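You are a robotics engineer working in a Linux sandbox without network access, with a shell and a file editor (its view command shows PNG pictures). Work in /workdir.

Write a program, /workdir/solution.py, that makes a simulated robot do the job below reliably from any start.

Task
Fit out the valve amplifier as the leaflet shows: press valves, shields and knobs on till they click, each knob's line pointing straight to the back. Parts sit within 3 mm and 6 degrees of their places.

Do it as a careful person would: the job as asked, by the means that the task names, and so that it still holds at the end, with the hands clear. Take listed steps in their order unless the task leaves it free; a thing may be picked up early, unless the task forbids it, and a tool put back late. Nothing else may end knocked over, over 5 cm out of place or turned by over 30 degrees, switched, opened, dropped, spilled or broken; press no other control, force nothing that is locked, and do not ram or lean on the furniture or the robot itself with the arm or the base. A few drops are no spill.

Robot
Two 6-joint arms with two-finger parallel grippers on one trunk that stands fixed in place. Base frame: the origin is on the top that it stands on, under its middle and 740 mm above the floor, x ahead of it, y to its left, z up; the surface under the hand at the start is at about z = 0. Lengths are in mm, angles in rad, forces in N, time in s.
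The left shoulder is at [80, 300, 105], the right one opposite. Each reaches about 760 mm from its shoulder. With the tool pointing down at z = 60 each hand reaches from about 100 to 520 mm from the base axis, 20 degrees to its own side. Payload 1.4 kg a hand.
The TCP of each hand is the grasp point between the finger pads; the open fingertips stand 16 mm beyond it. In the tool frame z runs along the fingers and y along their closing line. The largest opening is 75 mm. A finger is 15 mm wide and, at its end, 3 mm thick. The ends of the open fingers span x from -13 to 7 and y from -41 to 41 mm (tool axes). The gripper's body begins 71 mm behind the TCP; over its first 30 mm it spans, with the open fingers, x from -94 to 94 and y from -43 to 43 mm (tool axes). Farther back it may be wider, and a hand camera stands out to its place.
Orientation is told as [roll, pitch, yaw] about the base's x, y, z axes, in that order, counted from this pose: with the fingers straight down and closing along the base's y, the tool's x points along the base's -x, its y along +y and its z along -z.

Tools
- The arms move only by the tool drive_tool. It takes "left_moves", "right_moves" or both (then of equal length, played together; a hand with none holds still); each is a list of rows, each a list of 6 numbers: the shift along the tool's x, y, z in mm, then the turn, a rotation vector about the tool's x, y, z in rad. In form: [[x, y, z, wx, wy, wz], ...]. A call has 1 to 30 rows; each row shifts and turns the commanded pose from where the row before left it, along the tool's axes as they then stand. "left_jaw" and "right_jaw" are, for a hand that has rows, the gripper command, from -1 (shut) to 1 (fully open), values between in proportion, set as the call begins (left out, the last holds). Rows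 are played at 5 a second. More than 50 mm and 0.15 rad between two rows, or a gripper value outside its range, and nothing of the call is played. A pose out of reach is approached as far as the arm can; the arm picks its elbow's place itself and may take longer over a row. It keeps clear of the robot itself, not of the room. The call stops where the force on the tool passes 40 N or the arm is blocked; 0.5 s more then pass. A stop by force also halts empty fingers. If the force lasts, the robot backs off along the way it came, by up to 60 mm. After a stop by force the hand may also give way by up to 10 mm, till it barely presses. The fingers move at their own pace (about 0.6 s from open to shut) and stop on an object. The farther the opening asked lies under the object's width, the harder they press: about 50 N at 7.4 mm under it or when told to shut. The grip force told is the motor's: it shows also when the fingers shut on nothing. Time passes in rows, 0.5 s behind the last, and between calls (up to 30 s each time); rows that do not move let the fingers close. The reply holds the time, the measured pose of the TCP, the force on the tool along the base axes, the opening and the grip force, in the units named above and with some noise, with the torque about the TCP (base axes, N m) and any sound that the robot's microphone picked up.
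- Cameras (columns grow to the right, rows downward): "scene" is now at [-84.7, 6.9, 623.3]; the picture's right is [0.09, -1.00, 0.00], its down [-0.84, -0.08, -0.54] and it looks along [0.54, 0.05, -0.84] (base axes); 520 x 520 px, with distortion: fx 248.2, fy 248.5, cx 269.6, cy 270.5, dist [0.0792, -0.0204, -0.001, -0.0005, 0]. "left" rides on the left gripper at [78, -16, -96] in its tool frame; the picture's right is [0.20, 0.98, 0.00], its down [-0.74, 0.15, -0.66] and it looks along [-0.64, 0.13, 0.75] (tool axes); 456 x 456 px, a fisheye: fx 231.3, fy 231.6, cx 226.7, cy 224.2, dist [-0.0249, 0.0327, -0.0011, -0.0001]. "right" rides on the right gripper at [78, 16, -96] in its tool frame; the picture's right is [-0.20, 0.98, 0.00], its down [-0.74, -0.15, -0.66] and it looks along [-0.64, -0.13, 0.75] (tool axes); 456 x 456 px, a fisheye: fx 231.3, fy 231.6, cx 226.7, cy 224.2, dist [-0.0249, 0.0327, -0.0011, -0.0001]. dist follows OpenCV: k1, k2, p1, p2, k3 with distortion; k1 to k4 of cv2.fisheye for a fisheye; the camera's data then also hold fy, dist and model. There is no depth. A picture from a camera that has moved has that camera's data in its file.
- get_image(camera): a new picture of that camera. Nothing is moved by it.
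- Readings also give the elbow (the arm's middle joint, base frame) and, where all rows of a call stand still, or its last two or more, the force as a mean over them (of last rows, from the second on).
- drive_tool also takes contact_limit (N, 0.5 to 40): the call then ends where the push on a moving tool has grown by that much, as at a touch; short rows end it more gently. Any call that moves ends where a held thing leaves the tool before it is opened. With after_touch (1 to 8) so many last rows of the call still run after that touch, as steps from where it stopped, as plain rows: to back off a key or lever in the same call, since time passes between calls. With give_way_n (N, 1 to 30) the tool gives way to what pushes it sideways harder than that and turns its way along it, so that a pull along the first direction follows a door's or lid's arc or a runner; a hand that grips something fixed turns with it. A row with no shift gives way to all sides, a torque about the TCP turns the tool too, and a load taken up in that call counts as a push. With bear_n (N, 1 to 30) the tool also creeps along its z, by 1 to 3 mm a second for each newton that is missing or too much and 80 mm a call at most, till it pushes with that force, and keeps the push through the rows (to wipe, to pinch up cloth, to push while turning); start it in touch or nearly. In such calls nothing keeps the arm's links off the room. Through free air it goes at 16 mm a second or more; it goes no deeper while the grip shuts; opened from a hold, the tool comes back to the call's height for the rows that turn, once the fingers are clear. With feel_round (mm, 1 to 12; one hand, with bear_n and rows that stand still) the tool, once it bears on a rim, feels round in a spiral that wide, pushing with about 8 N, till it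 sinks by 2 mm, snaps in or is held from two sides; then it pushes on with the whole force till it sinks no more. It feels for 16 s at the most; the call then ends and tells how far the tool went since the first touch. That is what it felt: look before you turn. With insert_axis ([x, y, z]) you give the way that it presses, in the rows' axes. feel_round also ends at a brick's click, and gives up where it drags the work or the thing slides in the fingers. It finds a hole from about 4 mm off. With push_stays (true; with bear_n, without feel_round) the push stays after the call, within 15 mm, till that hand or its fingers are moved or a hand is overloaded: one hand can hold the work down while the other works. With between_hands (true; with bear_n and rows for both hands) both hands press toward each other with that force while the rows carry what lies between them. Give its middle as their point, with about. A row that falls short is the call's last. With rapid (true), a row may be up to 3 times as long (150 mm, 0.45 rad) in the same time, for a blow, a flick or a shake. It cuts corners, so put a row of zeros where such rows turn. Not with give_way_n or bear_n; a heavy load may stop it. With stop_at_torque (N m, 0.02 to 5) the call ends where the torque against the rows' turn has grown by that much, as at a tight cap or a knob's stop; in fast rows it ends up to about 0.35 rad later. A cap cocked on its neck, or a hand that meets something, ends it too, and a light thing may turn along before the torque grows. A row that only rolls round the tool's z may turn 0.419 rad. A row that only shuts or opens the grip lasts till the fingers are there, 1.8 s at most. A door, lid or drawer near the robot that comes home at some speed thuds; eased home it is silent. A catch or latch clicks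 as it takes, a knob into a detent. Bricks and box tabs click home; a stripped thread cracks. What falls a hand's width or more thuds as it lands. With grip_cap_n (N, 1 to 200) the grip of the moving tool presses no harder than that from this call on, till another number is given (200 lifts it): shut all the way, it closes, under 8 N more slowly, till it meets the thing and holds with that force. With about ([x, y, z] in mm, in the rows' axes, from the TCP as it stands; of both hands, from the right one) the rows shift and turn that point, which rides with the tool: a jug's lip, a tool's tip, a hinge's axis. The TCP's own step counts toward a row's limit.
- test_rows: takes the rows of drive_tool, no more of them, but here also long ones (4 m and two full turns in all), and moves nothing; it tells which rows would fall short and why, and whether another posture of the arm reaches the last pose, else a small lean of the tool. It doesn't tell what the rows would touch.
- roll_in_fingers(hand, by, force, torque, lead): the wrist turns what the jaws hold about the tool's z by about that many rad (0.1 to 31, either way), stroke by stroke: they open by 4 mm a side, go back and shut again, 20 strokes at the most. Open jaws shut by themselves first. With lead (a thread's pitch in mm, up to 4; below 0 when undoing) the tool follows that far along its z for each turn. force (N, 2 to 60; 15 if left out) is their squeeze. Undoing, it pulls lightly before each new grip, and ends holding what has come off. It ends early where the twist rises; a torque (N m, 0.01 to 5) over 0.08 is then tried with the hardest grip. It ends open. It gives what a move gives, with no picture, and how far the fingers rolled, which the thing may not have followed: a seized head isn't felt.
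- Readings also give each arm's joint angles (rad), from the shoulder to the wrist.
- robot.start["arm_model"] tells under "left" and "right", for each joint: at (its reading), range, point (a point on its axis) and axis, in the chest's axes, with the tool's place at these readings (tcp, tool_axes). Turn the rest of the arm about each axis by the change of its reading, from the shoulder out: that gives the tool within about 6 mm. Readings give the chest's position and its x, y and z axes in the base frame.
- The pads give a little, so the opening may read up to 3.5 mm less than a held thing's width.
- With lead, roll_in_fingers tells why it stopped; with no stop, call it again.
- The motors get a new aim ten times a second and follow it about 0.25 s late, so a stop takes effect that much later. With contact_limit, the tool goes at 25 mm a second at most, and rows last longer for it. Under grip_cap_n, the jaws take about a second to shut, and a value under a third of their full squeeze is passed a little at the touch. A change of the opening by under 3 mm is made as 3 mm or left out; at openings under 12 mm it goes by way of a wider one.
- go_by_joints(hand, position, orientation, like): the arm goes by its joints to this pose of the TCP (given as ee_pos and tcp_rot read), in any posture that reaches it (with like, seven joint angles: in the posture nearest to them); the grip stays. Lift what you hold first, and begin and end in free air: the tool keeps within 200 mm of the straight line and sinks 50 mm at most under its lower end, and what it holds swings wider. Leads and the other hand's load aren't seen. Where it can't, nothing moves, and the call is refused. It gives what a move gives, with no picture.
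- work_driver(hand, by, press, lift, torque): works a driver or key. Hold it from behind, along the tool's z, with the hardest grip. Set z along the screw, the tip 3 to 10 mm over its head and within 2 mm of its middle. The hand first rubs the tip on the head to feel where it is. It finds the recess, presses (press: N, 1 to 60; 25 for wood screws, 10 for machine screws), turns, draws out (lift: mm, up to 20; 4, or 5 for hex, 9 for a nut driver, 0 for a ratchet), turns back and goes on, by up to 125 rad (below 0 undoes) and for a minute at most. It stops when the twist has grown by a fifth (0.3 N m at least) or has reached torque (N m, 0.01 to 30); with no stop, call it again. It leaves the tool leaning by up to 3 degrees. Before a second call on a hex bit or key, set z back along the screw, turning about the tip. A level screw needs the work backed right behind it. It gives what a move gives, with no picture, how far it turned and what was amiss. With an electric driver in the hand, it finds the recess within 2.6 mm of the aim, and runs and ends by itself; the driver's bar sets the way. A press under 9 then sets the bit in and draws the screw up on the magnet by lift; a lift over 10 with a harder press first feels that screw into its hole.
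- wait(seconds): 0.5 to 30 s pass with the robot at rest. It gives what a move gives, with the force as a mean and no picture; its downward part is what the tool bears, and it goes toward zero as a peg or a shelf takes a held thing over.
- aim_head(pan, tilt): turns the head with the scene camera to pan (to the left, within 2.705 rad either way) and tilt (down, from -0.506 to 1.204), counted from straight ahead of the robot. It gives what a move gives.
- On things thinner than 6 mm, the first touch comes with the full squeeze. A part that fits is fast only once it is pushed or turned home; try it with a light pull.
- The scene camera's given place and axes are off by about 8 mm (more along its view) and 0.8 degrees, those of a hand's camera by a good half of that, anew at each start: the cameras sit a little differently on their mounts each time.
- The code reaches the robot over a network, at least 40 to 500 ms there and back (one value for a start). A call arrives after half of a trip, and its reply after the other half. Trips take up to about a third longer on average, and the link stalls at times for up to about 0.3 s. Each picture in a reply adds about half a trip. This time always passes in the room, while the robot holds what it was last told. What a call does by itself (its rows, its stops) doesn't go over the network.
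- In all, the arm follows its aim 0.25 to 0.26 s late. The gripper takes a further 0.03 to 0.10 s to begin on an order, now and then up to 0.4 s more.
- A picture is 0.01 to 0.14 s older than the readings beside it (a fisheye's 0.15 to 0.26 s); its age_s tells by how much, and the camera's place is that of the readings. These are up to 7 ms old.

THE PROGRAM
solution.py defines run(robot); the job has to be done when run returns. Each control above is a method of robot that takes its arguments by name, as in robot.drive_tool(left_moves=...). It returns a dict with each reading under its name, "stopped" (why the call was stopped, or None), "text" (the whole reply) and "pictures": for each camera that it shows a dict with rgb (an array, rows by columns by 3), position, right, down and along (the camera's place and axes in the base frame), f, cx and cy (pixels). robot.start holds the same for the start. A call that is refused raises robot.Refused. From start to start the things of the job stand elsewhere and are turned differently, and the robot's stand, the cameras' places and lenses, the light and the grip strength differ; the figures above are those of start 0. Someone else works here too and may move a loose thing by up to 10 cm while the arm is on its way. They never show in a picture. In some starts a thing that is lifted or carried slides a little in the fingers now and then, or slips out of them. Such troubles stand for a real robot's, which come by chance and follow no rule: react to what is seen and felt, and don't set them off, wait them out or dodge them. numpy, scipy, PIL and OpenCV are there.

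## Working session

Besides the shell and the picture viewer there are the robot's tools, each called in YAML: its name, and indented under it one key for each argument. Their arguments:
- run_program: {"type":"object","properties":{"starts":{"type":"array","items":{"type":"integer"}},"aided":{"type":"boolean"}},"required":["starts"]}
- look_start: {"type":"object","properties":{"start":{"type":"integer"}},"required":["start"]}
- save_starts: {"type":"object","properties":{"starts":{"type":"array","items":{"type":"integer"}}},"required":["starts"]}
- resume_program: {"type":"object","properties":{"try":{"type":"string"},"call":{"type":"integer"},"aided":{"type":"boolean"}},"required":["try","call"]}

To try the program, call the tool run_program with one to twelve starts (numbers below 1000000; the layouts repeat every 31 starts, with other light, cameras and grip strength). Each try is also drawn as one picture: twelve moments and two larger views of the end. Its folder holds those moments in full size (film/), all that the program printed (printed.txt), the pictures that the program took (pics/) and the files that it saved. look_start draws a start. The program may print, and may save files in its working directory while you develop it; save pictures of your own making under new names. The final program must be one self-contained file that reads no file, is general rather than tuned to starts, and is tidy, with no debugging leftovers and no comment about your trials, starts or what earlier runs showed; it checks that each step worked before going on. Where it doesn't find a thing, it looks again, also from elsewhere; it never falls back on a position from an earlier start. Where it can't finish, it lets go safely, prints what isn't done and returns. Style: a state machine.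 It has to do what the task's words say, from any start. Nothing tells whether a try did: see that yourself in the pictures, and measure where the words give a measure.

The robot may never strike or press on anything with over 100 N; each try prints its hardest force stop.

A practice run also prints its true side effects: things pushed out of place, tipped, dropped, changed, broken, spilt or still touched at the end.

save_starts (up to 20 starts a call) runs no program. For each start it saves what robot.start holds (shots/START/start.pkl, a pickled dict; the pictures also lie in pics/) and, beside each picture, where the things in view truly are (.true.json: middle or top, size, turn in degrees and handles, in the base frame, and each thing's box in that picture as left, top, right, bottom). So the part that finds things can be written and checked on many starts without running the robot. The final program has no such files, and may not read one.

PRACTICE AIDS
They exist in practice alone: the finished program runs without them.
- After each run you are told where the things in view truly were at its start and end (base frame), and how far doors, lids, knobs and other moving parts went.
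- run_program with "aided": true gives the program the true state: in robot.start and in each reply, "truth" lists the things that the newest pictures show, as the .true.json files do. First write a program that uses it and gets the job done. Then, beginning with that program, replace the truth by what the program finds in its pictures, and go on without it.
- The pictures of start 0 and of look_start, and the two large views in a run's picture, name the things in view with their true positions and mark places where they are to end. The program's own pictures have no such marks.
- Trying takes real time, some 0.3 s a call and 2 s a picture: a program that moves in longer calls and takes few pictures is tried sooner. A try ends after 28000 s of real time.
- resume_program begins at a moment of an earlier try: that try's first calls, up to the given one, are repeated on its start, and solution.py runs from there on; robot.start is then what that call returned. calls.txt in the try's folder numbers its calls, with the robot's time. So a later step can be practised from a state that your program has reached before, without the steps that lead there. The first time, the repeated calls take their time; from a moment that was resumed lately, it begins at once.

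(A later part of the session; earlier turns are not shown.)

```bash
cd /workdir && cat src/c_space.py src/d_arm.py
```

```text
# ---------------------------------------------------------------- free space

def spheres(radius, *spans):
    """Spheres (x, y, z, radius) on a grid; each span is a number or (first, last, count)."""
    axes = [np.linspace(*span) if isinstance(span, tuple) else [span] for span in spans]
    return np.stack(np.meshgrid(*axes, [radius]), -1).reshape(-1, 4)


# A finger's slices along the tool's z: z, back edge, thickness.
FINGER_SLICES = [(14, -10, 4), (10, -15, 5), (5, -19, 6), (0, -23, 7), (-6, -27, 9), (-13, -33, 11), (-21, -39, 14),
                 (-31, -48, 18), (-43, -58, 23)]
FINGER = np.concatenate([spheres(t / 2, (5 - t / 2, back + t / 2, 4), t / 2, z) for z, back, t in FINGER_SLICES])
PALM = np.concatenate([spheres(16, (-12, -88, 4), (-32, 32, 4), -67), spheres(32, -44, 0, (-95, -170, 4)),
                       spheres(18, -82, 0, -90)])
# Spheres that ride on the links, by link.
LINK_SPHERES = {0: spheres(48, (0, 20, 2), 0, (45, 105, 2)), 1: spheres(42, 0, 0, (50, 264, 6)),
                2: np.concatenate([spheres(36, (20, 200, 6), 0, 58), spheres(42, 245, 0, 60)]),
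                3: np.concatenate([spheres(35, 74, 0, (0, 70, 3)), spheres(35, 35, 0, 45)])}


def hand_spheres(side, opening):
    finger = FINGER + [0, opening / 2, 0, 0]
    slider = spheres(15, (-10, -55, 3), opening / 2 + 12, -62)
    camera = np.concatenate([spheres(21, 82, -17 * side, -104), spheres(10, (55, -5, 5), -8 * side, -114)])
    return np.concatenate([finger, finger * [1, -1, 1, 1], slider, slider * [1, -1, 1, 1], PALM, camera])


class Box:
    def __init__(self, T, half):
        self.T, self.half, self.centre, self.reach = T, np.asarray(half, float), T[:3, 3], norm(np.asarray(half))

    def distance(self, X):
        d = np.abs((X - self.centre) @ self.T[:3, :3]) - self.half
        return norm(np.maximum(d, 0)) + np.minimum(d.max(-1), 0)


def block(low, high):
    return Box(pose(p=np.add(low, high) / 2), np.subtract(high, low) / 2)


class Rod:
    def __init__(self, start, end, radius):
        self.centre, self.axis, self.half = np.add(start, end) / 2, unit(np.subtract(end, start)), norm(np.subtract(end, start)) / 2
        self.radius, self.reach = radius, np.hypot(self.half, radius)

    def distance(self, X):
        d = X - self.centre
        along = d @ self.axis
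        out, over = np.sqrt(np.maximum(np.square(d).sum(-1) - along ** 2, 0)) - self.radius, np.abs(along) - self.half
        return np.hypot(np.maximum(out, 0), np.maximum(over, 0)) + np.minimum(np.maximum(out, over), 0)


class Cluster:
    def __init__(self, balls):
        self.points, self.radii, self.centre = balls[:, :3], balls[:, 3], balls[:, :3].mean(0)
        self.reach = (norm(self.points - self.centre) + self.radii).max()

    def distance(self, X):
        square = np.square(X).sum(1)[:, None] - 2 * X @ self.points.T + np.square(self.points).sum(1)
        return (np.sqrt(square.clip(0)) - self.radii).min(1)


def placed_cluster(T, balls, margin=0.0):
    return Cluster(np.column_stack([apply(T, balls[:, :3]), balls[:, 3] + margin]))


def gaps(X, radii, obstacles, far=30.0):
    """How far each of the spheres with centres X (..., 3) stays from the obstacles and the table, up to far."""
    flat, radii = X.reshape(-1, 3), np.broadcast_to(radii, X.shape[:-1]).ravel()
    gap, square = np.minimum(flat[:, 2] - radii, far), np.square(flat).sum(1)
    low, high = flat.min(0), flat.max(0)
    for obstacle in obstacles:
        c = obstacle.centre
        if norm(c - c.clip(low, high)) < obstacle.reach + far + 50:
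            near = np.flatnonzero(square - 2 * flat @ c + c @ c < np.square(far + radii + obstacle.reach))
            gap[near] = np.minimum(gap[near], obstacle.distance(flat[near]) - radii[near])
    return gap.reshape(X.shape[:-1])


def unhidden(eyes, targets, obstacles, nearest=0.14):
    return gaps(targets + (eyes - targets) * np.geomspace(nearest, 0.8, 20)[:, None, None], 0, obstacles).min(0) > 1


# What the hand must stay clear of on its own arm, by link; None is the frame of the base.
OWN_BODY = {None: [block([-60, -96, -10], [37, 96, 55])],
            0: [Rod([-10, 0, 0], [-10, 0, 120], 55)],
            1: [Rod([0, -26, 0], [0, 26, 0], 44), Rod([0, 0, 0], [0, 0, 264], 33)]}
AMPLIFIER = [block([-97, -171, 0], [96, 171, DECK]), block([-110, -171, 10], [-90, 171, 45]),
             block([13, 88, DECK], [87, 160, 113]), block([13, -160, DECK], [87, -88, 113]),
             *(Rod(p * [1, 1, 0], p, r) for r, places in ((17.5, LARGE_SOCKETS), (12.5, SMALL_SOCKETS), (6, SHAFTS))
               for p in places)]
LEAFLET = Box(pose(turn(1, 19 * DEG), [266, 0, 130]), [6, 300, 146])
LEADS = [block([120, -535, 0], [197, -406, 14]), block([-35, -535, 0], [120, -410, 4])]


class Space:
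    """The room for one arm, with its present opening and load, among a list of obstacles."""

    def __init__(self, arm, obstacles, opening=None, load=None):
        self.arm, self.obstacles = arm, obstacles
        self.hand = hand_spheres(arm.side, arm.opening if opening is None else opening)
        if load is not None:
            self.hand = np.concatenate([self.hand, load])

    def gaps(self, q):
        """For joint angles (n, 6): the gaps of the hand's spheres, and the least of the links' and on the own arm."""
        frames = self.arm.cal.frames(q)
        hand, wrist = apply(frames[:, 6], self.hand[:, :3]), apply(frames[:, 3], LINK_SPHERES[3][:, :3])
        room = np.min([gaps(apply(frames[:, link], LINK_SPHERES[link][:, :3]), LINK_SPHERES[link][:, 3], self.obstacles).min(1)
                       for link in (1, 2, 3)], 0)
        outer = self.hand[:, 3] > 6
        X, radii = np.concatenate([hand[:, outer], wrist], 1), np.concatenate([self.hand[outer, 3], LINK_SPHERES[3][:, 3]])
        for link, solids in OWN_BODY.items():
            local = apply(inv(self.arm.cal.base if link is None else frames[:, link]), X)
            for solid in solids:
                room = np.minimum(room, 4 * ((solid.distance(local) - radii).min(1) - 9))
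        return gaps(hand, self.hand[:, 3], self.obstacles), room

    def clearances(self, q):
        """The room of the fingers, of the rest of the hand with its load, of the links, and within the joints' ranges."""
        hand, room = self.gaps(q)
        return np.column_stack([hand[:, :2 * len(FINGER)].min(1), hand[:, 2 * len(FINGER):].min(1), room, 400 * joint_margin(q)])

    def route(self, start, goal, rng, margin=14.0):
        """Joint angles from start to goal with straight, clear ways between them, or None."""
        ends = np.array([start, goal])
        at_ends = self.clearances(ends)

        def free(q):
            wanted = (at_ends - 0.5 + 0.08 * travel(q[:, None] - ends)[..., None]).min(1).clip(max=margin)
            return (self.clearances(q) > wanted).all(1)

        def open_way(a, b):
            q = np.linspace(a, b, int(travel(b - a) / 14) + 2)
            return free(q[len(q) // 8::4]).all() and free(q).all()

        if open_way(start, goal):
            return [start, goal]
        trees = [[start]], [[goal]]
        for attempt in range(300):
            spread = min(0.15 + attempt / 100, 1.0) * np.array([0.5, 0.6, 0.6, 1, 0.7, 0.7])
            side = attempt % 2
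            centre = trees[side][rng.integers(len(trees[side]))][-1] if attempt % 6 > 3 else \
                start + rng.uniform(-0.1, 1.1) * (goal - start)
            choices = centre + spread * (rng.normal(size=(6, 6)) - [0, 0.5, 0.5, 0, 0, 0])
            for q in choices[free(choices)][:1]:
                nearest = [min(tree, key=lambda way: travel(way[-1] - q)) for tree in trees]
                linked = [open_way(way[-1], q) for way in nearest]
                if all(linked):
                    return shortened(nearest[0] + [q] + nearest[1][::-1], open_way, rng)
                for tree, way, reached in zip(trees, nearest, linked):
                    if reached:
                        tree.append(way + [q])
        return None


def travel(dq):
    """About how far the hand moves, in mm, for a change of the joint angles."""
    return norm(dq * [400, 400, 400, 250, 180, 130])


def shortened(way, open_way, rng):
    for _ in range(12):
        if len(way) < 3:
            break
        i, j = np.sort(rng.choice(len(way) - 1, 2, replace=False))
        a, b = (way[k] + rng.choice([end, rng.random()]) * (way[k + 1] - way[k]) for k, end in ((i, 0), (j, 1)))
        if open_way(a, b):
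            way = way[:i + 1] + [a, b] + way[j + 1:]
            way = way[:1] + [q for before, q in zip(way, way[1:]) if travel(q - before) > 1e-6]
    return way


# ---------------------------------------------------------------- the arms

class Setback(Exception):
    """A step did not work; the state machine looks again and tries anew."""


class NoWay(Setback):
    """An arm can't get somewhere; it has touched nothing."""


class Ear:
    """What the microphone has picked up; any reply may tell of it."""
    clicked = popped = False

    def listen(self, reply):
        heard = ' '.join(line for line in reply['text'].splitlines() if line.startswith('heard'))
        self.clicked |= 'snap' in heard or 'click' in heard
        self.popped |= 'pop' in heard
        return reply


class Arm:
    """One arm: its readings, its command, and moves that make up for the friction in its joints."""
    STIFFNESS = np.array([80, 80, 80, 10, 10, 10.0])
    MOST_LEAD = 0.26

    def __init__(self, robot, ear, name, world):
        self.robot, self.ear, self.name, self.side = robot, ear, name, SIDE[name]
        self.root = pose(p=[60, 300 * self.side, 0])
        self.cal = Calibration(self.side, inv(world) @ self.root)
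        self.rest = solve_joints(pose(tool_axes(0.9 * self.side, 0.6), turn(2, 0.9 * self.side) @ [260, 0, 250]))
        self.slack, self.q = np.zeros(6), self.joints_in(robot.start)
        self.command, self.correction = self.q, np.eye(4)
        self.note(robot.start)

    def joints_in(self, reply):
        R = Rotation.from_euler('xyz', reply[self.name + '_tcp_rot']).as_matrix() @ DOWN
        return solve_joints(inv(self.root) @ pose(R, reply[self.name + '_ee_pos']))

    def pass_through(self, q):
        self.slack, self.q = (self.slack + (q - self.q) / Calibration.MEAN[12:18]).clip(-1, 1), q

    def note(self, reply):
        self.pass_through(self.joints_in(self.ear.listen(reply)))
        self.opening = reply[self.name + '_width']

    @property
    def T(self):
        return self.correction @ self.cal.frames(self.q, self.slack)[6]

    def readings_for(self, T, slack=0.0):
        return self.cal.readings_for(inv(self.correction) @ T, slack)

    @staticmethod
    def friction(q):
        """How far each joint stays behind its command when it moves up, and when it moves down."""
        torque = gravity_torque(links(q))
        width = [6, 5, 1, 12, 9, 11.5] + np.abs(torque) * [0, 1.8, 3.1, 6, 12, 0]
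        return 1e-3 * (np.array([width, -width]) - torque * [0, 0.3, 0.5, 1, 7, 0])

    def look(self, pushing=False):
        """A picture of the hand's camera. Where the print shows, it gives the camera's pose, and a free arm learns from it."""
        picture = self.ear.listen(self.robot.get_image(camera=self.name))['pictures'][self.name]
        T, slope = self.cal.camera(self.q, self.slack)
        view, spread = View(picture, T), slope @ self.cal.covariance @ slope.T + self.cal.NOISE * (40 if pushing else 1)
        for doubt in (1, 10):
            tracked, view.patches, information = track_print(view, doubt * spread)
            if view.patches >= 5:
                view.T = tracked
                break
        if view.patches >= 8 and not pushing:
            self.cal.learn(self.q, self.slack, tracked, information)
        if view.patches >= 5 and not pushing:
            self.correction = tracked @ inv(self.cal.camera(self.q, self.slack)[0])
        view.arm, view.tool = self, view.T @ inv(self.cal.mount)
        view.hand = placed_cluster(view.tool, hand_spheres(self.side, self.opening))
        view.doubt = 0.35 if view.patches >= 8 else 0.7 if view.patches >= 5 else 3.0 if pushing else 1.4
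        return view

    def rows(self, commands):
        """Rows that lead through joint commands, in whole tenths of a mm and mrad, and the command that they end at."""
        aim, rows = links(self.command)[6], []
        for goal in links(np.reshape(commands, (-1, 6)))[:, 6]:
            step = inv(aim) @ goal
            shift, spin = step[:3, 3].round(1), rotvec(step[:3, :3]).round(3)
            rows.append([*map(float, shift), *map(float, spin)])
            aim = aim @ pose(rot(spin), shift)
        return rows, solve_joints(aim)

    def play(self, commands, still=0, opening=None, **options):
        """Plays joint commands as rows, then some rows that stand still."""
        if opening is not None:
            options[self.name + '_jaw'] = float(np.clip(opening / 37.5 - 1, -1, 1))
        while True:
            batch, commands = commands[:28], commands[28:]
            rows, last = self.rows(batch)
            reply = self.robot.drive_tool(**options, **{self.name + '_moves': rows + [[0.0] * 6] * still * (not commands)})
            stopped = reply['stopped'] or 'out of reach' in reply['text'] and 'out of reach'
            if len(batch) > 3 and not stopped:
                self.pass_through(self.joints_in(reply) + batch[-4] - batch[-1])
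            self.note(reply)
            self.command = self.q if stopped else last
            if stopped:
                raise (Setback if reply['stopped'] else NoWay)(f'the {self.name} arm was stopped: {stopped}')
            if not commands:
                return

    def commands_along(self, way, pace):
        """Commands at most pace mm apart that take the joints along a way, each leading by its friction."""
        way, steps = [self.q, *way[1:]], []
        for a, b in zip(way, way[1:]):
            turning = norm((b - a)[[0, 4, 5]]) + abs((b - a)[1:4].sum())
            count = int(max(travel(b - a) / pace, turning / 0.09)) + 1
            steps += list(np.linspace(a, b, count + 1)[1:])
        lead, commands = self.command - self.q, []
        for a, b in zip([self.q] + steps, steps):
            lead = lead + (np.where(b > a, *self.friction(b)) - lead) * np.minimum(np.abs(b - a) / 0.003, 1) ** 2
            commands.append(b + lead)
        return self.within_limits(commands)

    def within_limits(self, commands):
        """The commands, kept inside the joints' ranges and split into steps that a row can take."""
        commands, steps = list(np.clip(commands, JOINT_LOW + 0.02, JOINT_HIGH - 0.02)), []
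        for a, b, row in zip([self.command] + commands, commands, np.array(self.rows(commands)[0])):
            steps += list(np.linspace(a, b, int(max(norm(row[:3]) / 45, norm(row[3:]) / 0.135)) + 2)[1:])
        return steps

    def can_follow(self, way):
        commands = self.commands_along(way, 30)
        picked = commands[::-1][::len(commands) // 30 + 1][::-1]
        return 'short' not in self.robot.test_rows(**{self.name + '_moves': self.rows(picked)[0]})['text']

    def follow(self, way, pace=30, **options):
        commands = self.commands_along(way, pace)
        if travel(way[-1] - self.q) > 150:
            self.correction = np.eye(4)
        self.play(commands, 2, **options)
        if len(commands) > 2 and travel(way[-1] - way[-2]) > 20:
            self.recall_command(commands[-1] - commands[-2])

    def glide(self, way, **options):
        """Follows a way through free air, at whose end the command can't be farther off than the friction holds it."""
        for _ in range(3):
            self.follow(way, **options)
            up, down = self.friction(self.q)
            self.command = self.q + (self.command - self.q).clip(down - 0.004, up + 0.004)
            if travel(way[-1] - self.q) < 9:
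                return
            way = [self.q, way[-1]]

    def line(self, T, start=None):
        """Joint angles along the straight line of the tool to T."""
        start = self.T if start is None else start
        shift, spin = T[:3, 3] - start[:3, 3], rotvec(T[:3, :3] @ start[:3, :3].T)
        fractions = np.linspace(0, 1, int(max(norm(shift) / 8, norm(spin) / 0.06)) + 2)
        poses = np.array([pose(rot(f * spin) @ start[:3, :3], start[:3, 3] + f * shift) for f in fractions])
        q = self.readings_for(poses)
        if joint_margin(q).min() < -0.15:
            raise NoWay(f'the {self.name} arm does not reach that far')
        return list(self.readings_for(poses, np.sign(q[-1] - q[-2])))

    def settle(self, T, within):
        """Straight moves till the tool is that near to T; it must get at least half as near."""
        for attempt in range(3):
            gap = inv(self.T) @ T
            miss = norm(gap[:3, 3]) + 40 * norm(rotvec(gap[:3, :3]))
            if miss < within * (1 + attempt / 2):
                return
            self.follow(self.line(T), pace=5)
        if norm((self.T - T)[:3, 3]) > 2 * within:
            raise Setback(f'the {self.name} hand does not get to its place')

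    def lead_to_move(self, direction):
        """The lead at which joints move in a direction; for direction 0, the middle of their friction."""
        up, down = self.friction(self.q)
        return (up + down) / 2 + direction * (up - down) / 2

    def recall_command(self, step):
        """Rows only tell steps, so the reckoned command drifts; joints that have just moved show where it truly is."""
        miss = self.command - self.q - self.lead_to_move(np.sign(step))
        self.command = self.command - 0.35 * miss.clip(-0.02, 0.02) * (np.abs(step) > 0.006)

    def slope(self, point):
        return jacobian(self.cal.frames(self.q), apply(self.T, point))[:3]

    def wrist_step(self, point, goal):
        """Turns of the shoulder and the wrist that bring a point of the tool to the goal, and the wrist's share in mm."""
        slope, step = self.slope(point), np.zeros(6)
        step[[1, 3, 4]] = np.linalg.solve(slope[:, [1, 3, 4]], goal - apply(self.T, point))
        return step, (step * norm(slope.T))[3:5]

    def aim(self, point, goal, within=0.4, tries=10):
        """Turns the wrist till the shoulder alone would lower the point onto the goal; gives the miss that is left."""
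        extra = np.zeros(6)
        for attempt in range(tries + 1):
            step, miss = self.wrist_step(point, goal)
            if np.abs(miss).max() < within or attempt == tries:
                return norm(miss)
            step[1], step[3:5] = 0, step[3:5] * (np.abs(miss) > 0.8 * within)
            before, direction = self.q, np.sign(step)
            self.step_to(self.q + step + self.lead_to_move(direction) + extra * (direction * extra > 0))
            short = step - (self.q - before)
            extra = np.where(direction * short > 0, extra * (direction * extra > 0) + short, 0)
            self.recall_command(self.q - before)

    def step_to(self, command, rows=1):
        self.play(self.within_limits(list(np.linspace(self.command, command, rows + 1)[1:])), still=2)

    def raised(self, T, point, rise):
        """The tool's pose from which the shoulder alone lowers a point of it by rise, to end at T."""
        q = self.readings_for(T)
        q[1] += rise / jacobian(self.cal.frames(q), apply(T, point))[2, 1]
        return self.correction @ self.cal.frames(q)[6]

    def push(self, T, point, force):
        """Pushes down with a point of the tool, which keeps its height and otherwise takes the pose T."""
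        q = self.readings_for(moved(T, (apply(self.T, point) - apply(T, point))[2] * EZ), self.slack)
        self.step_to(q + self.lead_to_move(0) + self.push_lead(q, apply(self.T, point), force), 3)

    def push_till_click(self, T, point, forces):
        with suppress(Setback):
            for force in forces:
                if not self.ear.clicked:
                    self.push(T, point, force)

    def relax(self):
        self.step_to(self.q + self.lead_to_move(0), 4)

    def sink(self, point, height):
        """Takes a point of the tool to a height by the shoulder alone; all other joints rest in their friction."""
        step = np.eye(6)[1] * (height - apply(self.T, point)[2]) / self.slope(point)[2, 1]
        self.step_to(self.q + self.lead_to_move(np.sign(step)))
        self.step_to(self.command + step, int(abs(height - apply(self.T, point)[2]) / 2.5) + 1)

    def push_lead(self, q, point, force):
        """The lead that makes the joints at q push straight down with a force, at a point of the world."""
        frames = self.cal.frames(q)
        return -force * jacobian(frames, np.asarray(point))[..., 2, :] / 1000 * (1 / self.STIFFNESS + self.cal.values[6:12])

    def push_limit(self, q, point):
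        """The hardest push that the joints at q can lead by."""
        lead = self.push_lead(q, point, 1.0)
        spare = np.where(lead > 0, JOINT_HIGH - q, q - JOINT_LOW) - 0.04
        return (spare.clip(0, self.MOST_LEAD) / (np.abs(lead) + 1e-9)).min(-1)

    def grip(self, opening, force=200):
        self.play([], still=1, opening=opening, grip_cap_n=force)

    def solids(self, q=None, opening=None, margin=18.0):
        """The arm as an obstacle."""
        frames = self.cal.frames(self.q if q is None else q)
        groups = [(frames[link], balls) for link, balls in LINK_SPHERES.items()]
        groups.append((frames[6], hand_spheres(self.side, self.opening if opening is None else opening)))
        return [placed_cluster(T, balls, margin) for T, balls in groups]
```

```bash
cd /workdir && cat src/f_table.py; cat dev/spy.py dev/notes.sh; cat dev/t_plan.py
```

```text
# ---------------------------------------------------------------- what is on the table

BOARD, BOARD_HALF = 9.0, np.array([80, 95])
COLLARS = [(np.array([x, y, BOARD]), radius) for x, radius in ((42, 15), (-28, 11)) for y in (-62, 0, 62)]
TILES = level_grid((-165, -440), (165, 440), 110, 0.0).reshape(-1, 3)
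# Where parts that haven't been found yet may be.
UNSEEN = [block([-200, -480, 0], [200, 450, 64]), block([-85, 195, 0], [85, 395, 100]), block([-97, -171, 0], [96, 171, 95])]


def locate_board(views, side):
    """The pose of the wooden board on one side of the amplifier, or None."""
    def outline(x, y):
        outside = np.maximum(np.abs(x) - BOARD_HALF[0], np.abs(y) - BOARD_HALF[1])
        return np.sign(-outside) * (np.abs(outside) < 10)

    grid, total, weights = level_grid((-150, 295 * side - 160), (150, 295 * side + 160), 2.0, BOARD), 0, 1e-9
    for view in views:
        pixels = view.project(grid)
        r, g, b = np.moveaxis(np.log(sample(view.rgb, pixels) + np.float32(4)), -1, 0)
        weight = view.inside(pixels) * (g > view.level - 0.6) * (r - g < 0.65) * unit(view.eye - grid)[..., 2] ** 8
        total, weights = total + weight * (r - g), weights + weight
    score, T = best_outline(total / weights, grid, outline, BOARD_HALF + 26, np.arange(-12, 12.1, 1))
    return T if score > 0.15 else None


def crossings(kind, finds):
    """Parts of a kind where the finds of two views cross, those that most views agree on first."""
    shares, _, views, rays = zip(*[find for find in finds if find.kind is kind])
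    eyes, rays = np.array([view.eye for view in views])[:, None], np.array(rays)
    i, j = np.nonzero(np.triu(norm(eyes - eyes[:, 0]) > 30))
    normal = np.cross(rays[i], rays[j])
    p, q = (eyes[a] + rays[a] * ((np.cross(eyes[j] - eyes[i], rays[b]) * normal).sum(-1) / (norm(normal) ** 2 + 1e-9))[..., None]
            for a, b in ((i, j), (j, i)))
    ends = (p + q) / 2
    ends = ends[(norm(p - q).max(1) < 7) & (np.abs(norm(ends[:, 1] - ends[:, 0]) - kind.length) < 5 + 0.15 * kind.length)
                & (ends[..., 2].min(1) > -12) & (ends[..., 2].min(1) < DECK + 60)]
    agreement = np.reshape([norm(np.cross(pair - eyes, rays)).max(1) < 6 for pair in ends], (-1, len(rays))) * shares
    votes = sum(agreement[:, [other is view for other in views]].max(1) for view in set(views))
    return [Part(kind, np.eye(4)).placed((foot + top) / 2, unit(top - foot)) for foot, top in ends[np.argsort(-votes)]]


class Table:
    """What is known of the things round the amplifier."""

    def __init__(self, world):
        self.fixed = AMPLIFIER + LEADS + [LEAFLET, Rod(*apply(inv(world), [[-15, 0, 0], [-85, 0, 620]]), 70)]
        self.boards, self.loose, self.fitted, self.mistaken = {}, [], [], []

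    def things(self, but=None):
        collars = [Rod(*apply(self.boards[1], [at, at + 12 * EZ]), radius) for at, radius in COLLARS if 1 in self.boards]
        return self.fixed + collars + [part.solid() for part in self.loose + self.fitted if part is not but]

    def solids(self, but=None):
        return self.things(but) + [Box(T @ pose(p=BOARD / 2 * EZ), [*BOARD_HALF, BOARD / 2]) for T in self.boards.values()]

    def ground(self, point):
        if (np.abs(point[:2]) < [96, 171]).all():
            return DECK
        return BOARD * any((np.abs(apply(inv(T), point)[:2]) < BOARD_HALF).all() for T in self.boards.values())

    def has_room_for(self, place, things):
        """Whether a place is on one level, and well clear of the things."""
        ends, radius = place.ends, place.kind.radius
        rim = (ends[:, None] + (radius + 14) * SPINS[::9, :3, 0]).reshape(-1, 3)
        return (np.abs(ends[:, :2]) < [190, 385]).all() and gaps(ends * [1, 1, 0] + 50 * EZ, 0, things, 60).min() > 36 and \
            all(thing.distance(ends).min() > radius + 20 for thing in things) and len(set(map(self.ground, rim))) == 1

    def lacking(self, *kinds):
        return sum(seat.kind in kinds for seat in SEATS) - sum(part.kind in kinds for part in self.loose + self.fitted)

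    def plain_views(self, part, views):
        """Those of the views that should show a part well."""
        solids = [solid for solid in self.solids(part) if solid.distance(part.centre) > 0]
        return [view for view in views if shows(view, part.centre, 270) and view.inside(view.project(part.ends), 20).all() and
                unhidden(view.eye, part.balls()[1::2, :3], solids + [view.hand]).all()]

    def settled(self, part, views):
        """The part as the views show it, and their support; one that nearly rests on an end or on its side does just so."""
        part, support = refined(part, views, (25, 25, 25, 10, 10, 10), 4)
        kind, floor = part.kind, self.ground(part.centre)
        for tilt, within in ((0, 7), (kind.lying, 4.6), (np.pi, 7)):
            axis = unit(part.axis * [1, 1, 0]) * np.sin(tilt) + EZ * np.cos(tilt)
            height = floor + max(kind.length / 2 * abs(axis[2]), kind.radius * np.sin(tilt) + kind.length / 2 * axis[2])
            if abs(part.tilt - tilt) < (13 if kind is KNOB else within) * DEG and floor < DECK and abs(part.centre[2] - height) < 6:
                return refined(part.placed([*part.centre[:2], height], axis), views, (0.05, 0.05, 10, 5, 5, 0.05), 1)
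        return part, support

    def any_way_up(self, part, views):
        """Like settled, but a part that isn't upright is also tried end for end, and a doubtful knob in all its ways to rest.

        Also tells by how much support the best way beats any that is unlike it."""
        ways = [self.settled(part, views)]
        part, support = ways[0]
        if part.tilt > 40 * DEG:
            ways.append(self.settled(part.flipped(), views))
        if part.kind is KNOB and (part.tilt > 1 * DEG or support.sum() < 0.5 * len(support)):
            guesses = [part.placed(part.centre, axis) for axis in (-EZ, *SPINS[::6, :3, 0])]
            likeliest = max(guesses, key=lambda guess: refined(guess, views[:4], (25, 25, 25, 5, 5, 5), 1)[1].sum())
            ways += [self.settled(guess, views) for guess in (part.placed(part.centre, EZ), likeliest)]
        part, support = max(ways, key=lambda way: way[1].sum())
        return part, support, support.sum() - max([0] + [s.sum() for other, s in ways if other.axis @ part.axis < 0.7])

    def finds_in(self, view):
        """What looks like a part in a view, each thing once."""
        finds, kept = [], []
        for target in [tile + (self.ground(tile) + 25) * EZ for tile in TILES]:
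            if shows(view, target, 310):
                for up in frame_along(unit(target - view.eye), EZ) @ turn(2, np.arange(0, 360, 40) * DEG) @ EX:
                    finds += Cut(view, target, up, (192, 192)).finds()
        for find in sorted(finds, key=lambda find: -find.share):
            if all(norm(find.rays - other.rays).max() > 0.03 for other in kept if other.kind is find.kind):
                kept.append(find)
        return kept[:40]

    def find_parts(self, finds, views, lenient=False):
        """Adds those of the parts that are still lacking which several of the views agree on."""
        found = []
        for kind in [kind for kind in KINDS if self.lacking(kind) and any(find.kind is kind for find in finds)]:
            known = self.loose + self.fitted + ([] if lenient else self.mistaken)
            tried = [part.centre for part in known if part.kind is kind]
            enough = len(tried) + self.lacking(kind) + 3
            for guess in crossings(kind, finds):
                if len(tried) < enough and all(norm(guess.centre - centre) > 1.2 * kind.radius for centre in tried):
                    tried.append(guess.centre)
                    near = sorted((v for v in views if shows(v, guess.centre)), key=lambda v: norm(v.eye - guess.centre))[:6]
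                    part, support, _ = self.any_way_up(guess, near)
                    if np.sort(support)[:-1].sum() > (0.3 if lenient else 0.6) and -5 < part.centre[2] - self.ground(part.centre) < 65:
                        found.append((support.sum() / (len(support) + 3), part))
        for _, part in sorted(found, key=lambda pair: -pair[0]):
            if self.lacking(part.kind) and all(other.solid().distance(part.centre) > 3 for other in self.loose + self.fitted
                                               if (other.kind, part.kind) != (PREAMP, SHIELD)):
                self.loose.append(part)


import pickle, time, traceback
np.set_printoptions(precision=1, suppress=True, linewidth=200)
_print = print
def print(*a, end='\n'):
    with open('notes.txt', 'a') as f: f.write(' '.join(map(str, a)) + end)
class Enough(Exception): pass
MINUTES, CALLS = 45, 2800
class Spy(Job):
    def __init__(s, robot):
        super().__init__(robot); s.file = open('log.pkl', 'wb'); s.tag = ''; s.last = {}; s.now = 0; s.f = 0; s.calls = 0; s.t0 = time.time(); s.n = 0; s.truths = []
        s.rng = np.random.default_rng(int(abs(robot.start['pictures']['scene']['position'][0]) * 1000))
        get, drive, look, push = robot.get_image, robot.drive_tool, Arm.look, Arm.push
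        def get_image(camera):
            s.calls += 1; s.last = get(camera=camera)
            if 'heard' in s.last['text']: print(' EYE', [l for l in s.last['text'].split('\n') if 'heard' in l], end='')
            return s.last
        sink = Arm.sink
        def sink_(a, p, h):
            down = h < apply(a.T, p)[2]; before = apply(a.T, p); sink(a, p, h)
            if s.tag == 'feel' and down: x = apply(a.T, p) - s.plan.seat.ends[0]; print(f' f({x[0]:.1f},{x[1]:.1f},{x[2]:.1f})', end='')
        Arm.sink = sink_
        def drive_tool(**k):
            s.calls += 1
            if s.calls > CALLS or time.time() - s.t0 > 60 * MINUTES: raise Enough
            r = drive(**k); s.now = r['time_s']; heard = [l[7:] for l in r['text'].split('\n') if l.startswith('heard') and l[7:] != 'snap']
            if r['stopped'] or 'out of reach' in r['text']:
                a = s.arms['right_moves' in k]
                print(f'\n  !! {s.tag} t={s.now} #{s.n}', a.name, 'q', np.round(a.joints_in(r), 2).tolist(), 'F', r[a.name + '_ft_force'], 'f', round(s.f), '|', ' / '.join(l for l in r['text'].split('\n') if not l.startswith(('left_', 'right_', 'chest', 'head', 'time', 'stops so')) and 'joints allow' not in l)[:200].replace('the commanded pose is now the measured one', ''))
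            elif heard: print(f' HEARD({heard[0]} {s.tag} #{s.n})', end='')
            return r
        def look_(a, pushing=False):
            v = look(a, pushing); s.log(v, pushing); return v
        def push_(a, T, p, f):
            s.f = f; push(a, T, p, f)
            if s.ear.clicked: print(f' SNAP {f:.0f}', end='')
        robot.get_image, robot.drive_tool, Arm.look, Arm.push = get_image, drive_tool, look_, push_
        for name in 'start calibrate survey search choose inspect make_plan pick lift carry line_up align feel press retry release leave put_down review recover'.split():
            def state(name=name, f=getattr(s, name)):
                s.tag = name; r = f(); getattr(s, 'after_' + name, lambda: 0)(); return r
            state.__name__ = name; setattr(s, name, state)
    def after_start(s):
        w = s.arms[0].root @ inv(s.arms[0].cal.base); s.amp = np.round((w[:3, 3] - [35, 0, 0]) / 50) * 50 + [35, 0, 0]
    def log(s, v, pushing):
        v.truth = [t for t in s.last.get('truth', []) if t['name'] in NAMES]; s.n += 1
        s.truths = v.truth + s.truths[:600]; o = s.other(v.arm)
        pic = dict(s.last['pictures'][v.arm.name]); rgb = pic.pop('rgb')
        jpg = cv2.imencode('.jpg', np.asarray(rgb), [cv2.IMWRITE_JPEG_QUALITY, 95, cv2.IMWRITE_JPEG_SAMPLING_FACTOR, cv2.IMWRITE_JPEG_SAMPLING_FACTOR_444])[1].tobytes()
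        pickle.dump(dict(pic=pic, jpg=jpg, T=v.T, tool=v.tool, cam=v.arm.name, tag=s.tag, truth=s.last.get('truth', []), patches=v.patches, amp=s.amp, q=v.arm.q, pushing=pushing, time=s.now, opening=v.arm.opening, spread=getattr(v, 'spread', None),
            others=np.concatenate([np.column_stack([c.points, c.radii * f]) for c, f in zip(o.solids(margin=0), (.8, .8, .8, .8, 1))]).astype('f'), loose=[(KINDS.index(p.kind), p.T) for p in s.table.loose],
            held=(s.held.kind.name, s.held.T, s.plan.arm.name, s.plan.arm.T) if s.held else None), s.file); s.file.flush()
    def error(s, p, n=40):
        L = [t for t in s.truths[:n] if NAMES[t['name']] is p.kind]
        if not L: return np.zeros(3), '?'
        D = [norm(t['centre'] - s.amp - p.centre) for t in L]; t = L[next(i for i, d in enumerate(D) if d < min(D) + 12)]; d = p.centre - t['centre'] + s.amp
        return d, f"[{d[0]:.1f} {d[1]:.1f} {d[2]:.1f}] t{p.tilt / DEG:.0f}/{t['tilt']}" + (f" y{wrap(np.arctan2(p.T[1, 0], p.T[0, 0]) - (t['yaw'] + 90) * DEG) / DEG:.0f}" if p.kind is KNOB else '')
    def after_survey(s):
        print(f'\nSURVEY t={s.now:.0f} found', len(s.table.loose), 'lacking', [s.table.lacking(k) for k in KINDS], [(p.kind.name, p.centre.round(), s.error(p, 600)[1]) for p in s.table.loose if norm(s.error(p, 600)[0]) > 4], end='')
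    def after_search(s): print(f'\nSEARCH t={s.now:.0f} #{s.n} lacking', [s.table.lacking(k) for k in KINDS], end='')
    def after_inspect(s): print(f'\n#{s.n} t{s.now:.0f}', s.part.kind.name[:6], s.part.centre.round().astype(int).tolist(), s.error(s.part)[1], end='')
    def after_make_plan(s):
        p = s.plan; g = p.grasp; print(f' {p.arm.name[0]}{p.cost:.0f}@{np.arctan2(-g[2, 0], -g[2, 2]) / DEG:.0f}', 'seat' if p.seat else f'rest{p.goal.tilt / DEG:.0f}', end='')
    def after_carry(s): print('' if s.watcher else ' NOWATCH' if s.plan.seat else ' toRest', end='')
    def measure_held(s, *a, **k):
        old = s.held; s.seen = s.measure(*a, **k); d = norm(old.ends - s.held.ends).max()
        if d > 4: print(f' (shift {d:.0f} {s.tag})', end='')
        return s.seen
    def measure(s, *a, **k): return super().measure_held(*a, **k)
    def after_align(s): print(' | al', s.error(s.seen)[1], end='')
    def after_retry(s): print(' RETRY', end='')
    def after_leave(s): print(' LEFT', end='')
    def after_put_down(s): s.plan.arm.look(); print(' PUT', s.error(s.table.loose[-1])[1], end='')
    def after_release(s): print(' =>', s.error(s.plan.seat, 14)[1], end='')
    def after_review(s): print(f'\nREVIEW t={s.now:.0f}', [s.error(p, 60)[1] for p in s.table.fitted if p.kind is KNOB or norm(s.error(p, 60)[0]) > 1.8])
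def run(robot):
    s = Spy(robot)
    try: s.run()
    except Enough: print('\nENOUGH fitted', len(s.table.fitted))
    except Exception: print(traceback.format_exc()); _print('CRASH')
    print(f'calls {s.calls} pictures {s.n} minutes {(time.time() - s.t0) / 60:.0f} cpu {time.process_time():.0f}')
for d in "$@"; do echo "=== $d"; sed -E -e 's/ \[-?0\.0 -?0\.0 -?0\.0\]//g' -e 's/Setback in/SB/' -e 's/(left|right) hand out of reach, approached as far as the arm can: row [0-9]+ \(row [0-9]+:/OOR/' -e 's/stopped in row [0-9]+ \((left|right) hand\): //' -e 's/the force on the tool passed its limit at/FORCE/' -e 's/ \(the readings are from after the stop\);//' -e 's/SB [a-z_]+: the (left|right) arm was stopped.*//' -e 's/there is no clear way for the/NOWAY/' -e 's/al \[-?0\.[0-6] -?0\.[0-6] -?0\.[0-9]\] t[01]\/[01]/al/g' -e 's/foot \[ ?-?0\.[0-9]? +-?0\.[0-9]? +([0-9.]+) ?\]/f\1/g' -e 's/ F \[[^]]*\]//' -e 's/; short by.*//' $d/notes.txt | grep -v '^ *$' | uniq | cut -c1-${W:-260}; done
import os;os.environ['OPENBLAS_NUM_THREADS']='1'
exec(open('dev/lib.py').read()); exec(open('dev/truth.py').read())
class R:
    def __init__(s,st): s.start=st
st=pickle.load(open(f'shots/0/start.pkl','rb'));LAY=pickle.load(open('data/layouts.tab','rb'))
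def setup(i):
    amp,parts=LAY[i%31];j=Job(R(st));j.table=Table(pose(p=amp));j.arms=[Arm(j.robot,j.ear,h,pose(p=amp)) for h in SIDE];j.rng=np.random.default_rng(i)
    for a in j.arms: a.q=a.rest
    j.table.boards={s:pose(p=[0,295*s,0]) for s in(-1,1)};j.searches=9;j.reviewed=True
    j.table.loose=[rough_part(dict(name=n,centre=c,tilt=t,yaw=y),0,1 if i//31%2 else -1) for n,c,t,y in parts]
    return j
phi=lambda g:int(round(np.arctan2(-g[2,0],-g[2,2])/DEG))
if __name__=='__main__':
  for i in map(int,sys.argv[1:]):
    j=setup(i);out=f'{i}:';T0=time.time()
    for k in KINDS:
        for s in [s for s in SEATS if s.kind is k][:j.table.lacking(k)]: j.table.fitted.append(s)
    for n in range(30):
        t0=time.time()
        if j.choose()!=j.inspect: break
        try: j.make_plan()
        except Setback: 
            out+=f' [{j.part.kind.name[:3]} {j.part.centre.round()} NONE]'
            if j.part.tries>2: break
            continue
        p=j.plan;k=p.part.kind;j.table.loose.remove(p.part);lim=p.seat and p.arm.push_limit(p.arm.readings_for(p.goal_tool),p.seat.ends[0]);weak=p.seat and lim<k.snap-3
        if p.cost>14 or weak or not p.seat or p.part.tilt>.1: out+=f" {k.name[:3]}{'L'*int(p.part.tilt>.1)}({p.arm.name[0]}{p.cost:.0f}@{phi(p.grasp)}"+(f' weak{lim:.0f}' if weak else '' if p.seat else f' rest{p.goal.tilt/DEG:.0f}')+(' ENDS' if p.grip is k.by_ends else ' narrow' if p.opening<p.grip.width+10 else '')+')'
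        if weak: j.table.loose.append(Part(k,moved(p.seat.T,5*EZ),p.part.tries//2))
        elif p.seat: j.table.fitted.append(p.seat)
        else:
            q=Part(k,p.goal.T) if k is not KNOB or p.goal.tilt>1 else p.goal.placed(p.goal.centre*[1,1,0]+(9+j.table.ground(p.goal.centre))*EZ,EZ)
            j.table.loose.append(Part(k,q.T if k is KNOB else Part(k,np.eye(4)).placed(q.centre,q.axis).T,p.part.tries))
    print(out,len(j.table.fitted),f'legs {n} {time.time()-T0:.0f}s',flush=True)
```

```bash
cd /workdir && cat src/f_sight.py; sed -n 1,238p src/a_geometry.py | grep -n "^def \|^class \|^[A-Z_]* =" 
```

```text
# ---------------------------------------------------------------- seeing parts
# A small convolutional network looks at cuts of a picture, scaled to PIXEL mm. It answers to parts that stand about
# upright in the cut: each cell of 4 by 4 pixels tells which kind of part it lies on, where that part's foot and top
# are, and how unsure it is of these four numbers.

PIXEL = 0.8
DILATIONS = ((1, 1), (2, 2), (4, 1), (1, 2), (2, 1), (1, 1))
BLOCK = [(432, 48), (48, 48)]
LAYERS = [(108, 24), (96, 48), *BLOCK, (192, 48), *BLOCK * 7, (48, 14)]


def neighbours(x, step=(1, 1)):
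    (height, width, _), (down, across) = x.shape, step
    x = np.pad(x, ((down, down), (across, across), (0, 0)))
    return np.concatenate([x[i * down:, j * across:][:height, :width] for i in range(3) for j in range(3)], -1)


def halved(x):
    return np.concatenate([x[i::2, j::2] for i in (0, 1) for j in (0, 1)], -1)


def network(x, weights):
    layers = iter(weights)

    def dense(x):
        matrix = next(layers)
        return (x.reshape(-1, x.shape[-1]) @ matrix[1:] + matrix[0]).reshape(*x.shape[:2], -1)

    def residual(x, step=(1, 1)):
        return x + dense(np.maximum(dense(neighbours(x, step)), 0))

    fine = residual(dense(halved(np.maximum(dense(neighbours(halved(x))), 0))))
    coarse = dense(halved(np.maximum(fine, 0)))
    for step in DILATIONS:
        coarse = residual(coarse, step)
    return dense(np.maximum(residual(fine + coarse.repeat(2, 0).repeat(2, 1)), 0))


def cell_grid(shape, step, pad=0):
    rows, columns = ((np.arange(-pad, size // step + pad) + 0.5) * step - size / 2 for size in shape)
    return PIXEL * np.stack(np.meshgrid(columns, rows), -1)


Find = namedtuple('Find', 'share kind view rays')


class Cut:
    """What the network makes of a view round a target. Places in a cut are in mm, on a plane through the target."""

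    def __init__(self, view, target, up, shape, mirrors=(1,)):
        along = unit(target - view.eye)
        right = unit(np.cross(along, up))
        self.view, self.target, self.axes = view, target, np.column_stack([right, np.cross(along, right), along])
        pixels = view.project(self.points(cell_grid(shape, 8, 1))).astype(np.float32)
        pixels = cv2.resize(pixels, None, fx=8, fy=8)[8:-8, 8:-8]
        image = np.log(cv2.remap(view.rgb, pixels, None, cv2.INTER_LINEAR) + np.float32(10)) - view.level
        y = np.concatenate([network(image[:, ::m], WEIGHTS)[:, ::m] * np.where(np.isin(range(14), (6, 8)), m, 1)
                            for m in mirrors]).reshape(-1, 14)
        odds = np.exp(y[:, :6] - y[:, :6].max(1, keepdims=True))
        odds = (odds / odds.sum(1, keepdims=True))[:, 1:]
        kept, cells = odds.sum(1) > 0.1, np.tile(cell_grid(shape, 4).reshape(-1, 1, 2), (len(mirrors), 1, 1))
        self.odds = odds[kept] / len(mirrors)
        self.votes = cells[kept] + 8 * PIXEL * y[kept, 6:10].reshape(-1, 2, 2)
        self.variances = np.square(PIXEL * np.exp(y[kept, 10:].clip(-2, 4))).reshape(-1, 2, 2)

    def points(self, places):
        return self.target + places @ self.axes[:, :2].T

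    def places(self, points):
        seen = (points - self.view.eye) @ self.axes
        return seen[..., :2] / seen[..., 2:] * norm(self.target - self.view.eye)

    def gather(self, kind, ends):
        """Where the cells that vote for about these ends put them, the variances, and how much of the part shows."""
        for reach in (11, 6, 3):
            miss = (np.square(self.votes - ends) / (reach ** 2 + 4 * self.variances)).sum((1, 2))
            share = self.odds[:, KINDS.index(kind)] * np.exp(-miss / 2)
            weights = share[:, None, None] / self.variances
            total = weights.sum(0) + 1e-4
            ends = ends + (weights * (self.votes - ends)).sum(0) / total
        radius = 0.85 * kind.radius
        area = radius * (np.pi * radius + 2 * norm(ends[1] - ends[0]) * max(1 - 1.2 * kind.radius / kind.length, 0.5))
        return ends, 12 / total + np.square([0.35, 0.7]), min(share.sum() * (4 * PIXEL) ** 2 / area, 1.0)

    def finds(self):
        """All that looks like a part."""
        for kind, odds in zip(KINDS, self.odds.T):
            votes, sureness = self.votes[odds > 0.4], 1 / self.variances[odds > 0.4].sum((1, 2))
            while len(votes) > 10:
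                first = votes[sureness.argmax()]
                ends, _, share = self.gather(kind, first)
                if share > 0.3:
                    yield Find(share, kind, self.view, unit(self.points(ends) - self.view.eye))
                others = np.minimum(*(norm((votes - e).mean(1)) for e in (first, ends))) > kind.radius
                votes, sureness = votes[others], sureness[others]


class Sighting:
    """Where a view shows the ends of a part that is expected about there."""

    def __init__(self, view, part):
        self.cut = Cut(view, part.centre, part.axis, (144, 80), (1, -1))
        self.ends, variances, self.share = self.cut.gather(part.kind, self.cut.places(part.ends))
        covariance = np.diag(variances.ravel() / min(2 * self.share + 1e-3, 1) ** 2) + view.doubt ** 2 * np.tile(np.eye(2), (2, 2))
        self.whiten = np.linalg.inv(np.linalg.cholesky(covariance))

    def misfit(self, ends):
        return self.whiten @ (self.cut.places(ends) - self.ends).ravel()


def shows(view, point, farthest=380):
    return 50 < norm(point - view.eye) < farthest and view.inside(view.project(point), 8)


def best_fit(misfit, x):
    return least_squares(lambda x: np.concatenate([x, *misfit(x)]), x, loss='soft_l1', f_scale=2, ftol=1e-3).x


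def refined(part, views, spread, rounds=3):
    """The part as the views show it, free to turn and shift by about spread; and each view's support."""
    frame, x, spread = pose(p=part.centre), np.zeros(6), np.multiply(spread, [DEG] * 3 + [1] * 3)
    local, views, support = part.changed(inv(frame)), [view for view in views if shows(view, part.centre)], np.zeros(0)
    for _ in range(rounds if views else 0):
        sightings, before = [Sighting(view, part) for view in views], part

        def misfit(x):
            ends = apply(nudged(frame, x * spread), local.ends)
            return [sighting.misfit(ends) for sighting in sightings]

        x = best_fit(misfit, x)
        part = local.changed(nudged(frame, x * spread))
        support = np.array([sighting.share for sighting in sightings]) / (1 + (norm(np.array(misfit(x))) / 6) ** 2)
        if norm(part.ends - before.ends).max() < 1:
            break
    return part, support


def line_angle(view, knob):
    """How far a knob's line is turned from the knob's x, and how much this reading is worth."""
    grey = view.rgb.mean(2, dtype=np.float32)

    def strips(angle, centre, along, across):
        axes = knob.T[:3, :3] @ turn(2, angle)[..., None, None, :, :]
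        points = centre + axes[..., 0] * along[:, None, None] + axes[..., 1] * across[:, None]
        return sample(grey, view.project(points), cv2.INTER_CUBIC).clip(0) + 6

    angles, across = np.arange(-180, 180, 5) * DEG, np.arange(-3.5, 3.6, 0.5)
    seen = np.log(strips(angles, knob.ends[1], np.arange(2.5, 8.6, 0.75), across))
    darkness = (np.minimum(seen[..., :-8], seen[..., 8:]) - (seen[..., 3:-5] + 2 * seen[..., 4:-4] + seen[..., 5:-3]) / 4).mean(1)
    k, j = np.unravel_index(darkness.argmax(), darkness.shape)
    angle, centre = angles[k], knob.ends[1] + knob.spun(angles[k]).T[:3, 1] * across[j + 4]
    along, across = np.arange(0, 11, 0.25), np.linspace(-2.3, 2.3, 21)
    for _ in range(5):
        seen = strips(angle, centre, along, across)
        flanks = seen[:, [0, -1]]
        ink = (1 - seen / np.linspace(*flanks.T, len(across)).T) * np.exp(-np.square(across / 0.9) / 2)
        usual = max(np.median(ink[10:35].sum(1)), 0.1)
        clean = (ink.sum(1) > 0.6 * usual) & (np.abs(np.log(flanks / np.median(flanks[10:35], 0))).max(1) < 0.3)
        weights = np.sqrt(np.convolve(np.convolve(clean, np.ones(5), 'same') > 4, np.ones(3), 'same') + 1e-6)
        slope, shift = np.polyfit(along, (1.5 * ink @ across / usual).clip(-1, 1), 1, w=weights)
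        centre, angle = centre + knob.spun(angle).T[:3, 1] * shift, angle + slope
    facing = unit(view.eye - knob.ends[1]) @ knob.axis
    return wrap(angle), facing ** 4 * (facing > 0.35 and darkness.max() > 0.25 and clean.sum() > 14)


def with_line(knob, views):
    """A knob with its x along the line that most of the views show, and how much their readings are worth."""
    angles, worth = np.array([(0.0, 1e-3)] + [line_angle(view, knob) for view in views if shows(view, knob.centre, 260)]).T
    apart = wrap(angles - angles[:, None])
    weights = worth * (np.abs(apart) < 6 * DEG)
    k = weights.sum(1).argmax()
    return knob.spun(angles[k] + np.average(apart[k], weights=weights[k])), weights[k].sum()


class Hold:
    """How a part sits in the fingers, in the tool's frame: a guess, improved by all that was seen since it last slid.

    The watcher's views also tell how far the hand is from where it is taken to be; aimed is the part with that added."""

    def __init__(self, part):
        self.part = self.aimed = part
        self.loosen(2, 1.3)

    def loosen(self, angle, shift):
        """Takes the present estimate as the guess, good to so many degrees and mm."""
        part, askew = self.part, self.part.kind.length / 40 * DEG
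        self.guess = part.placed(part.centre * [1, 0, 1], unit(part.axis * [1, abs(part.axis[1]) > 4 * DEG, 1]))
        self.spread, self.own, self.outside = np.array([askew, angle * DEG, askew, shift, 0.7, shift]), [], {}

    def see(self, own, outside=None, post=0):
        """Takes in a view of the hand's own camera, and one from a post of the watcher; a view end on alone tells nothing."""
        doubt, outside, own = own.doubt, outside and outside.within(own.tool), own.within(own.tool)
        own.doubt = 0.3
        if not outside and norm(np.cross(unit(own.eye - self.part.centre), self.part.axis)) < 0.33:
            return
        for attempt in range(3):
            before, latest = self.part, Sighting(own, self.part)
            if not attempt and latest.share < 0.4 and self.finds_turned(own, latest.share):
                continue
            if self.own and latest.share > 0.3 and norm(self.own[-1].misfit(latest.cut.points(latest.ends))) > 4.5:
                self.loosen(6, 2.5)
            if outside and shows(outside, self.part.centre):
                self.outside[post] = Sighting(outside, self.aimed)
            self.fit(self.own[-2:] + [latest], doubt)
            if norm(self.part.ends - before.ends).max() < 1:
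                break
        self.own.append(latest)
        if self.part.kind is KNOB:
            angle, worth = line_angle(own, self.part)
            angle *= (worth > 0) * (1 if abs(angle) > 10 * DEG else 0.3 * np.sqrt(worth))
            self.guess, self.part, self.aimed = (part.spun(angle) for part in (self.guess, self.part, self.aimed))

    def finds_turned(self, own, share):
        """Tries the part turned in the fingers, and end for end."""
        ways = [self.part.changed(pose(turn(1, angle * DEG))) for angle in (-50, -25, 25, 50)] + [self.part.flipped()]
        shares = [Sighting(own, way).share for way in ways]
        if max(shares) > share + 0.3:
            self.part = self.aimed = ways[np.argmax(shares)]
            self.loosen(12, 4)
        return max(shares) > share + 0.3

    def fit(self, own, doubt):
        def misfit(x):
            ends = apply(nudged(np.eye(4), x[:6] * self.spread), self.guess.ends)
            return [sighting.misfit(ends) / np.sqrt(len(own)) for sighting in own] + \
                [sighting.misfit(ends + doubt * x[6:]) for sighting in self.outside.values()]

        x = best_fit(misfit, np.zeros(9))
        self.part = self.guess.changed(nudged(np.eye(4), x[:6] * self.spread))
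        self.aimed = self.part.changed(pose(p=doubt * x[6:]))
13:DEG = np.pi / 180
19:def rot(v):
23:def rotvec(R):
27:def pose(R=np.eye(3), p=(0, 0, 0)):
34:def inv(T):
39:def apply(T, X):
44:def moved(T, shift):
48:def nudged(T, x):
53:def norm(v):
57:def unit(v):
62:def wrap(angle):
66:def turn(axis, angle):
75:def frame_along(axis, hint=(0.8, 0.6, 0)):
81:def swing(a, b):
90:SIDE = {'left': 1.0, 'right': -1.0}
91:DOWN = np.diag([-1.0, 1.0, -1.0])
92:JOINT_AXIS = (2, 1, 1, 1, 2, 0)
93:JOINT_AT = np.array([[0, 0, 0], [20, 0, 105], [0, 0, 264], [245, 0, 60], [74, 0, 0], [0, 0, 0]], float)
94:JOINT_LOW = np.array([-2.3, -1.535, -0.95, -1.535, -1.3, -2.059])
95:JOINT_HIGH = np.array([2.3, 2.059, 1.483, 1.535, 1.3, 2.059])
96:FLANGE = pose([[0, 0, 1], [0, 1, 0], [-1, 0, 0]], [166.3, 0, -44])
97:LINK_MASSES = [(1, (0, 0, 189), 1.4), (2, (177, 0, 43), 0.9), (3, (74, 0, 0), 0.45), (4, (35, 0, 0), 0.35),
101:def links(q):
110:def joint_axes(frames):
114:def jacobian(frames, point):
120:def gravity_torque(frames):
128:def solve_joints(T):
148:def joint_margin(q):
155:def tool_axes(heading, tilt=0.0, lean=0.0):
161:def camera_mount(side):
169:def given_pose(picture):
174:def sample(image, uv, method=cv2.INTER_LINEAR):
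182:class View:
```

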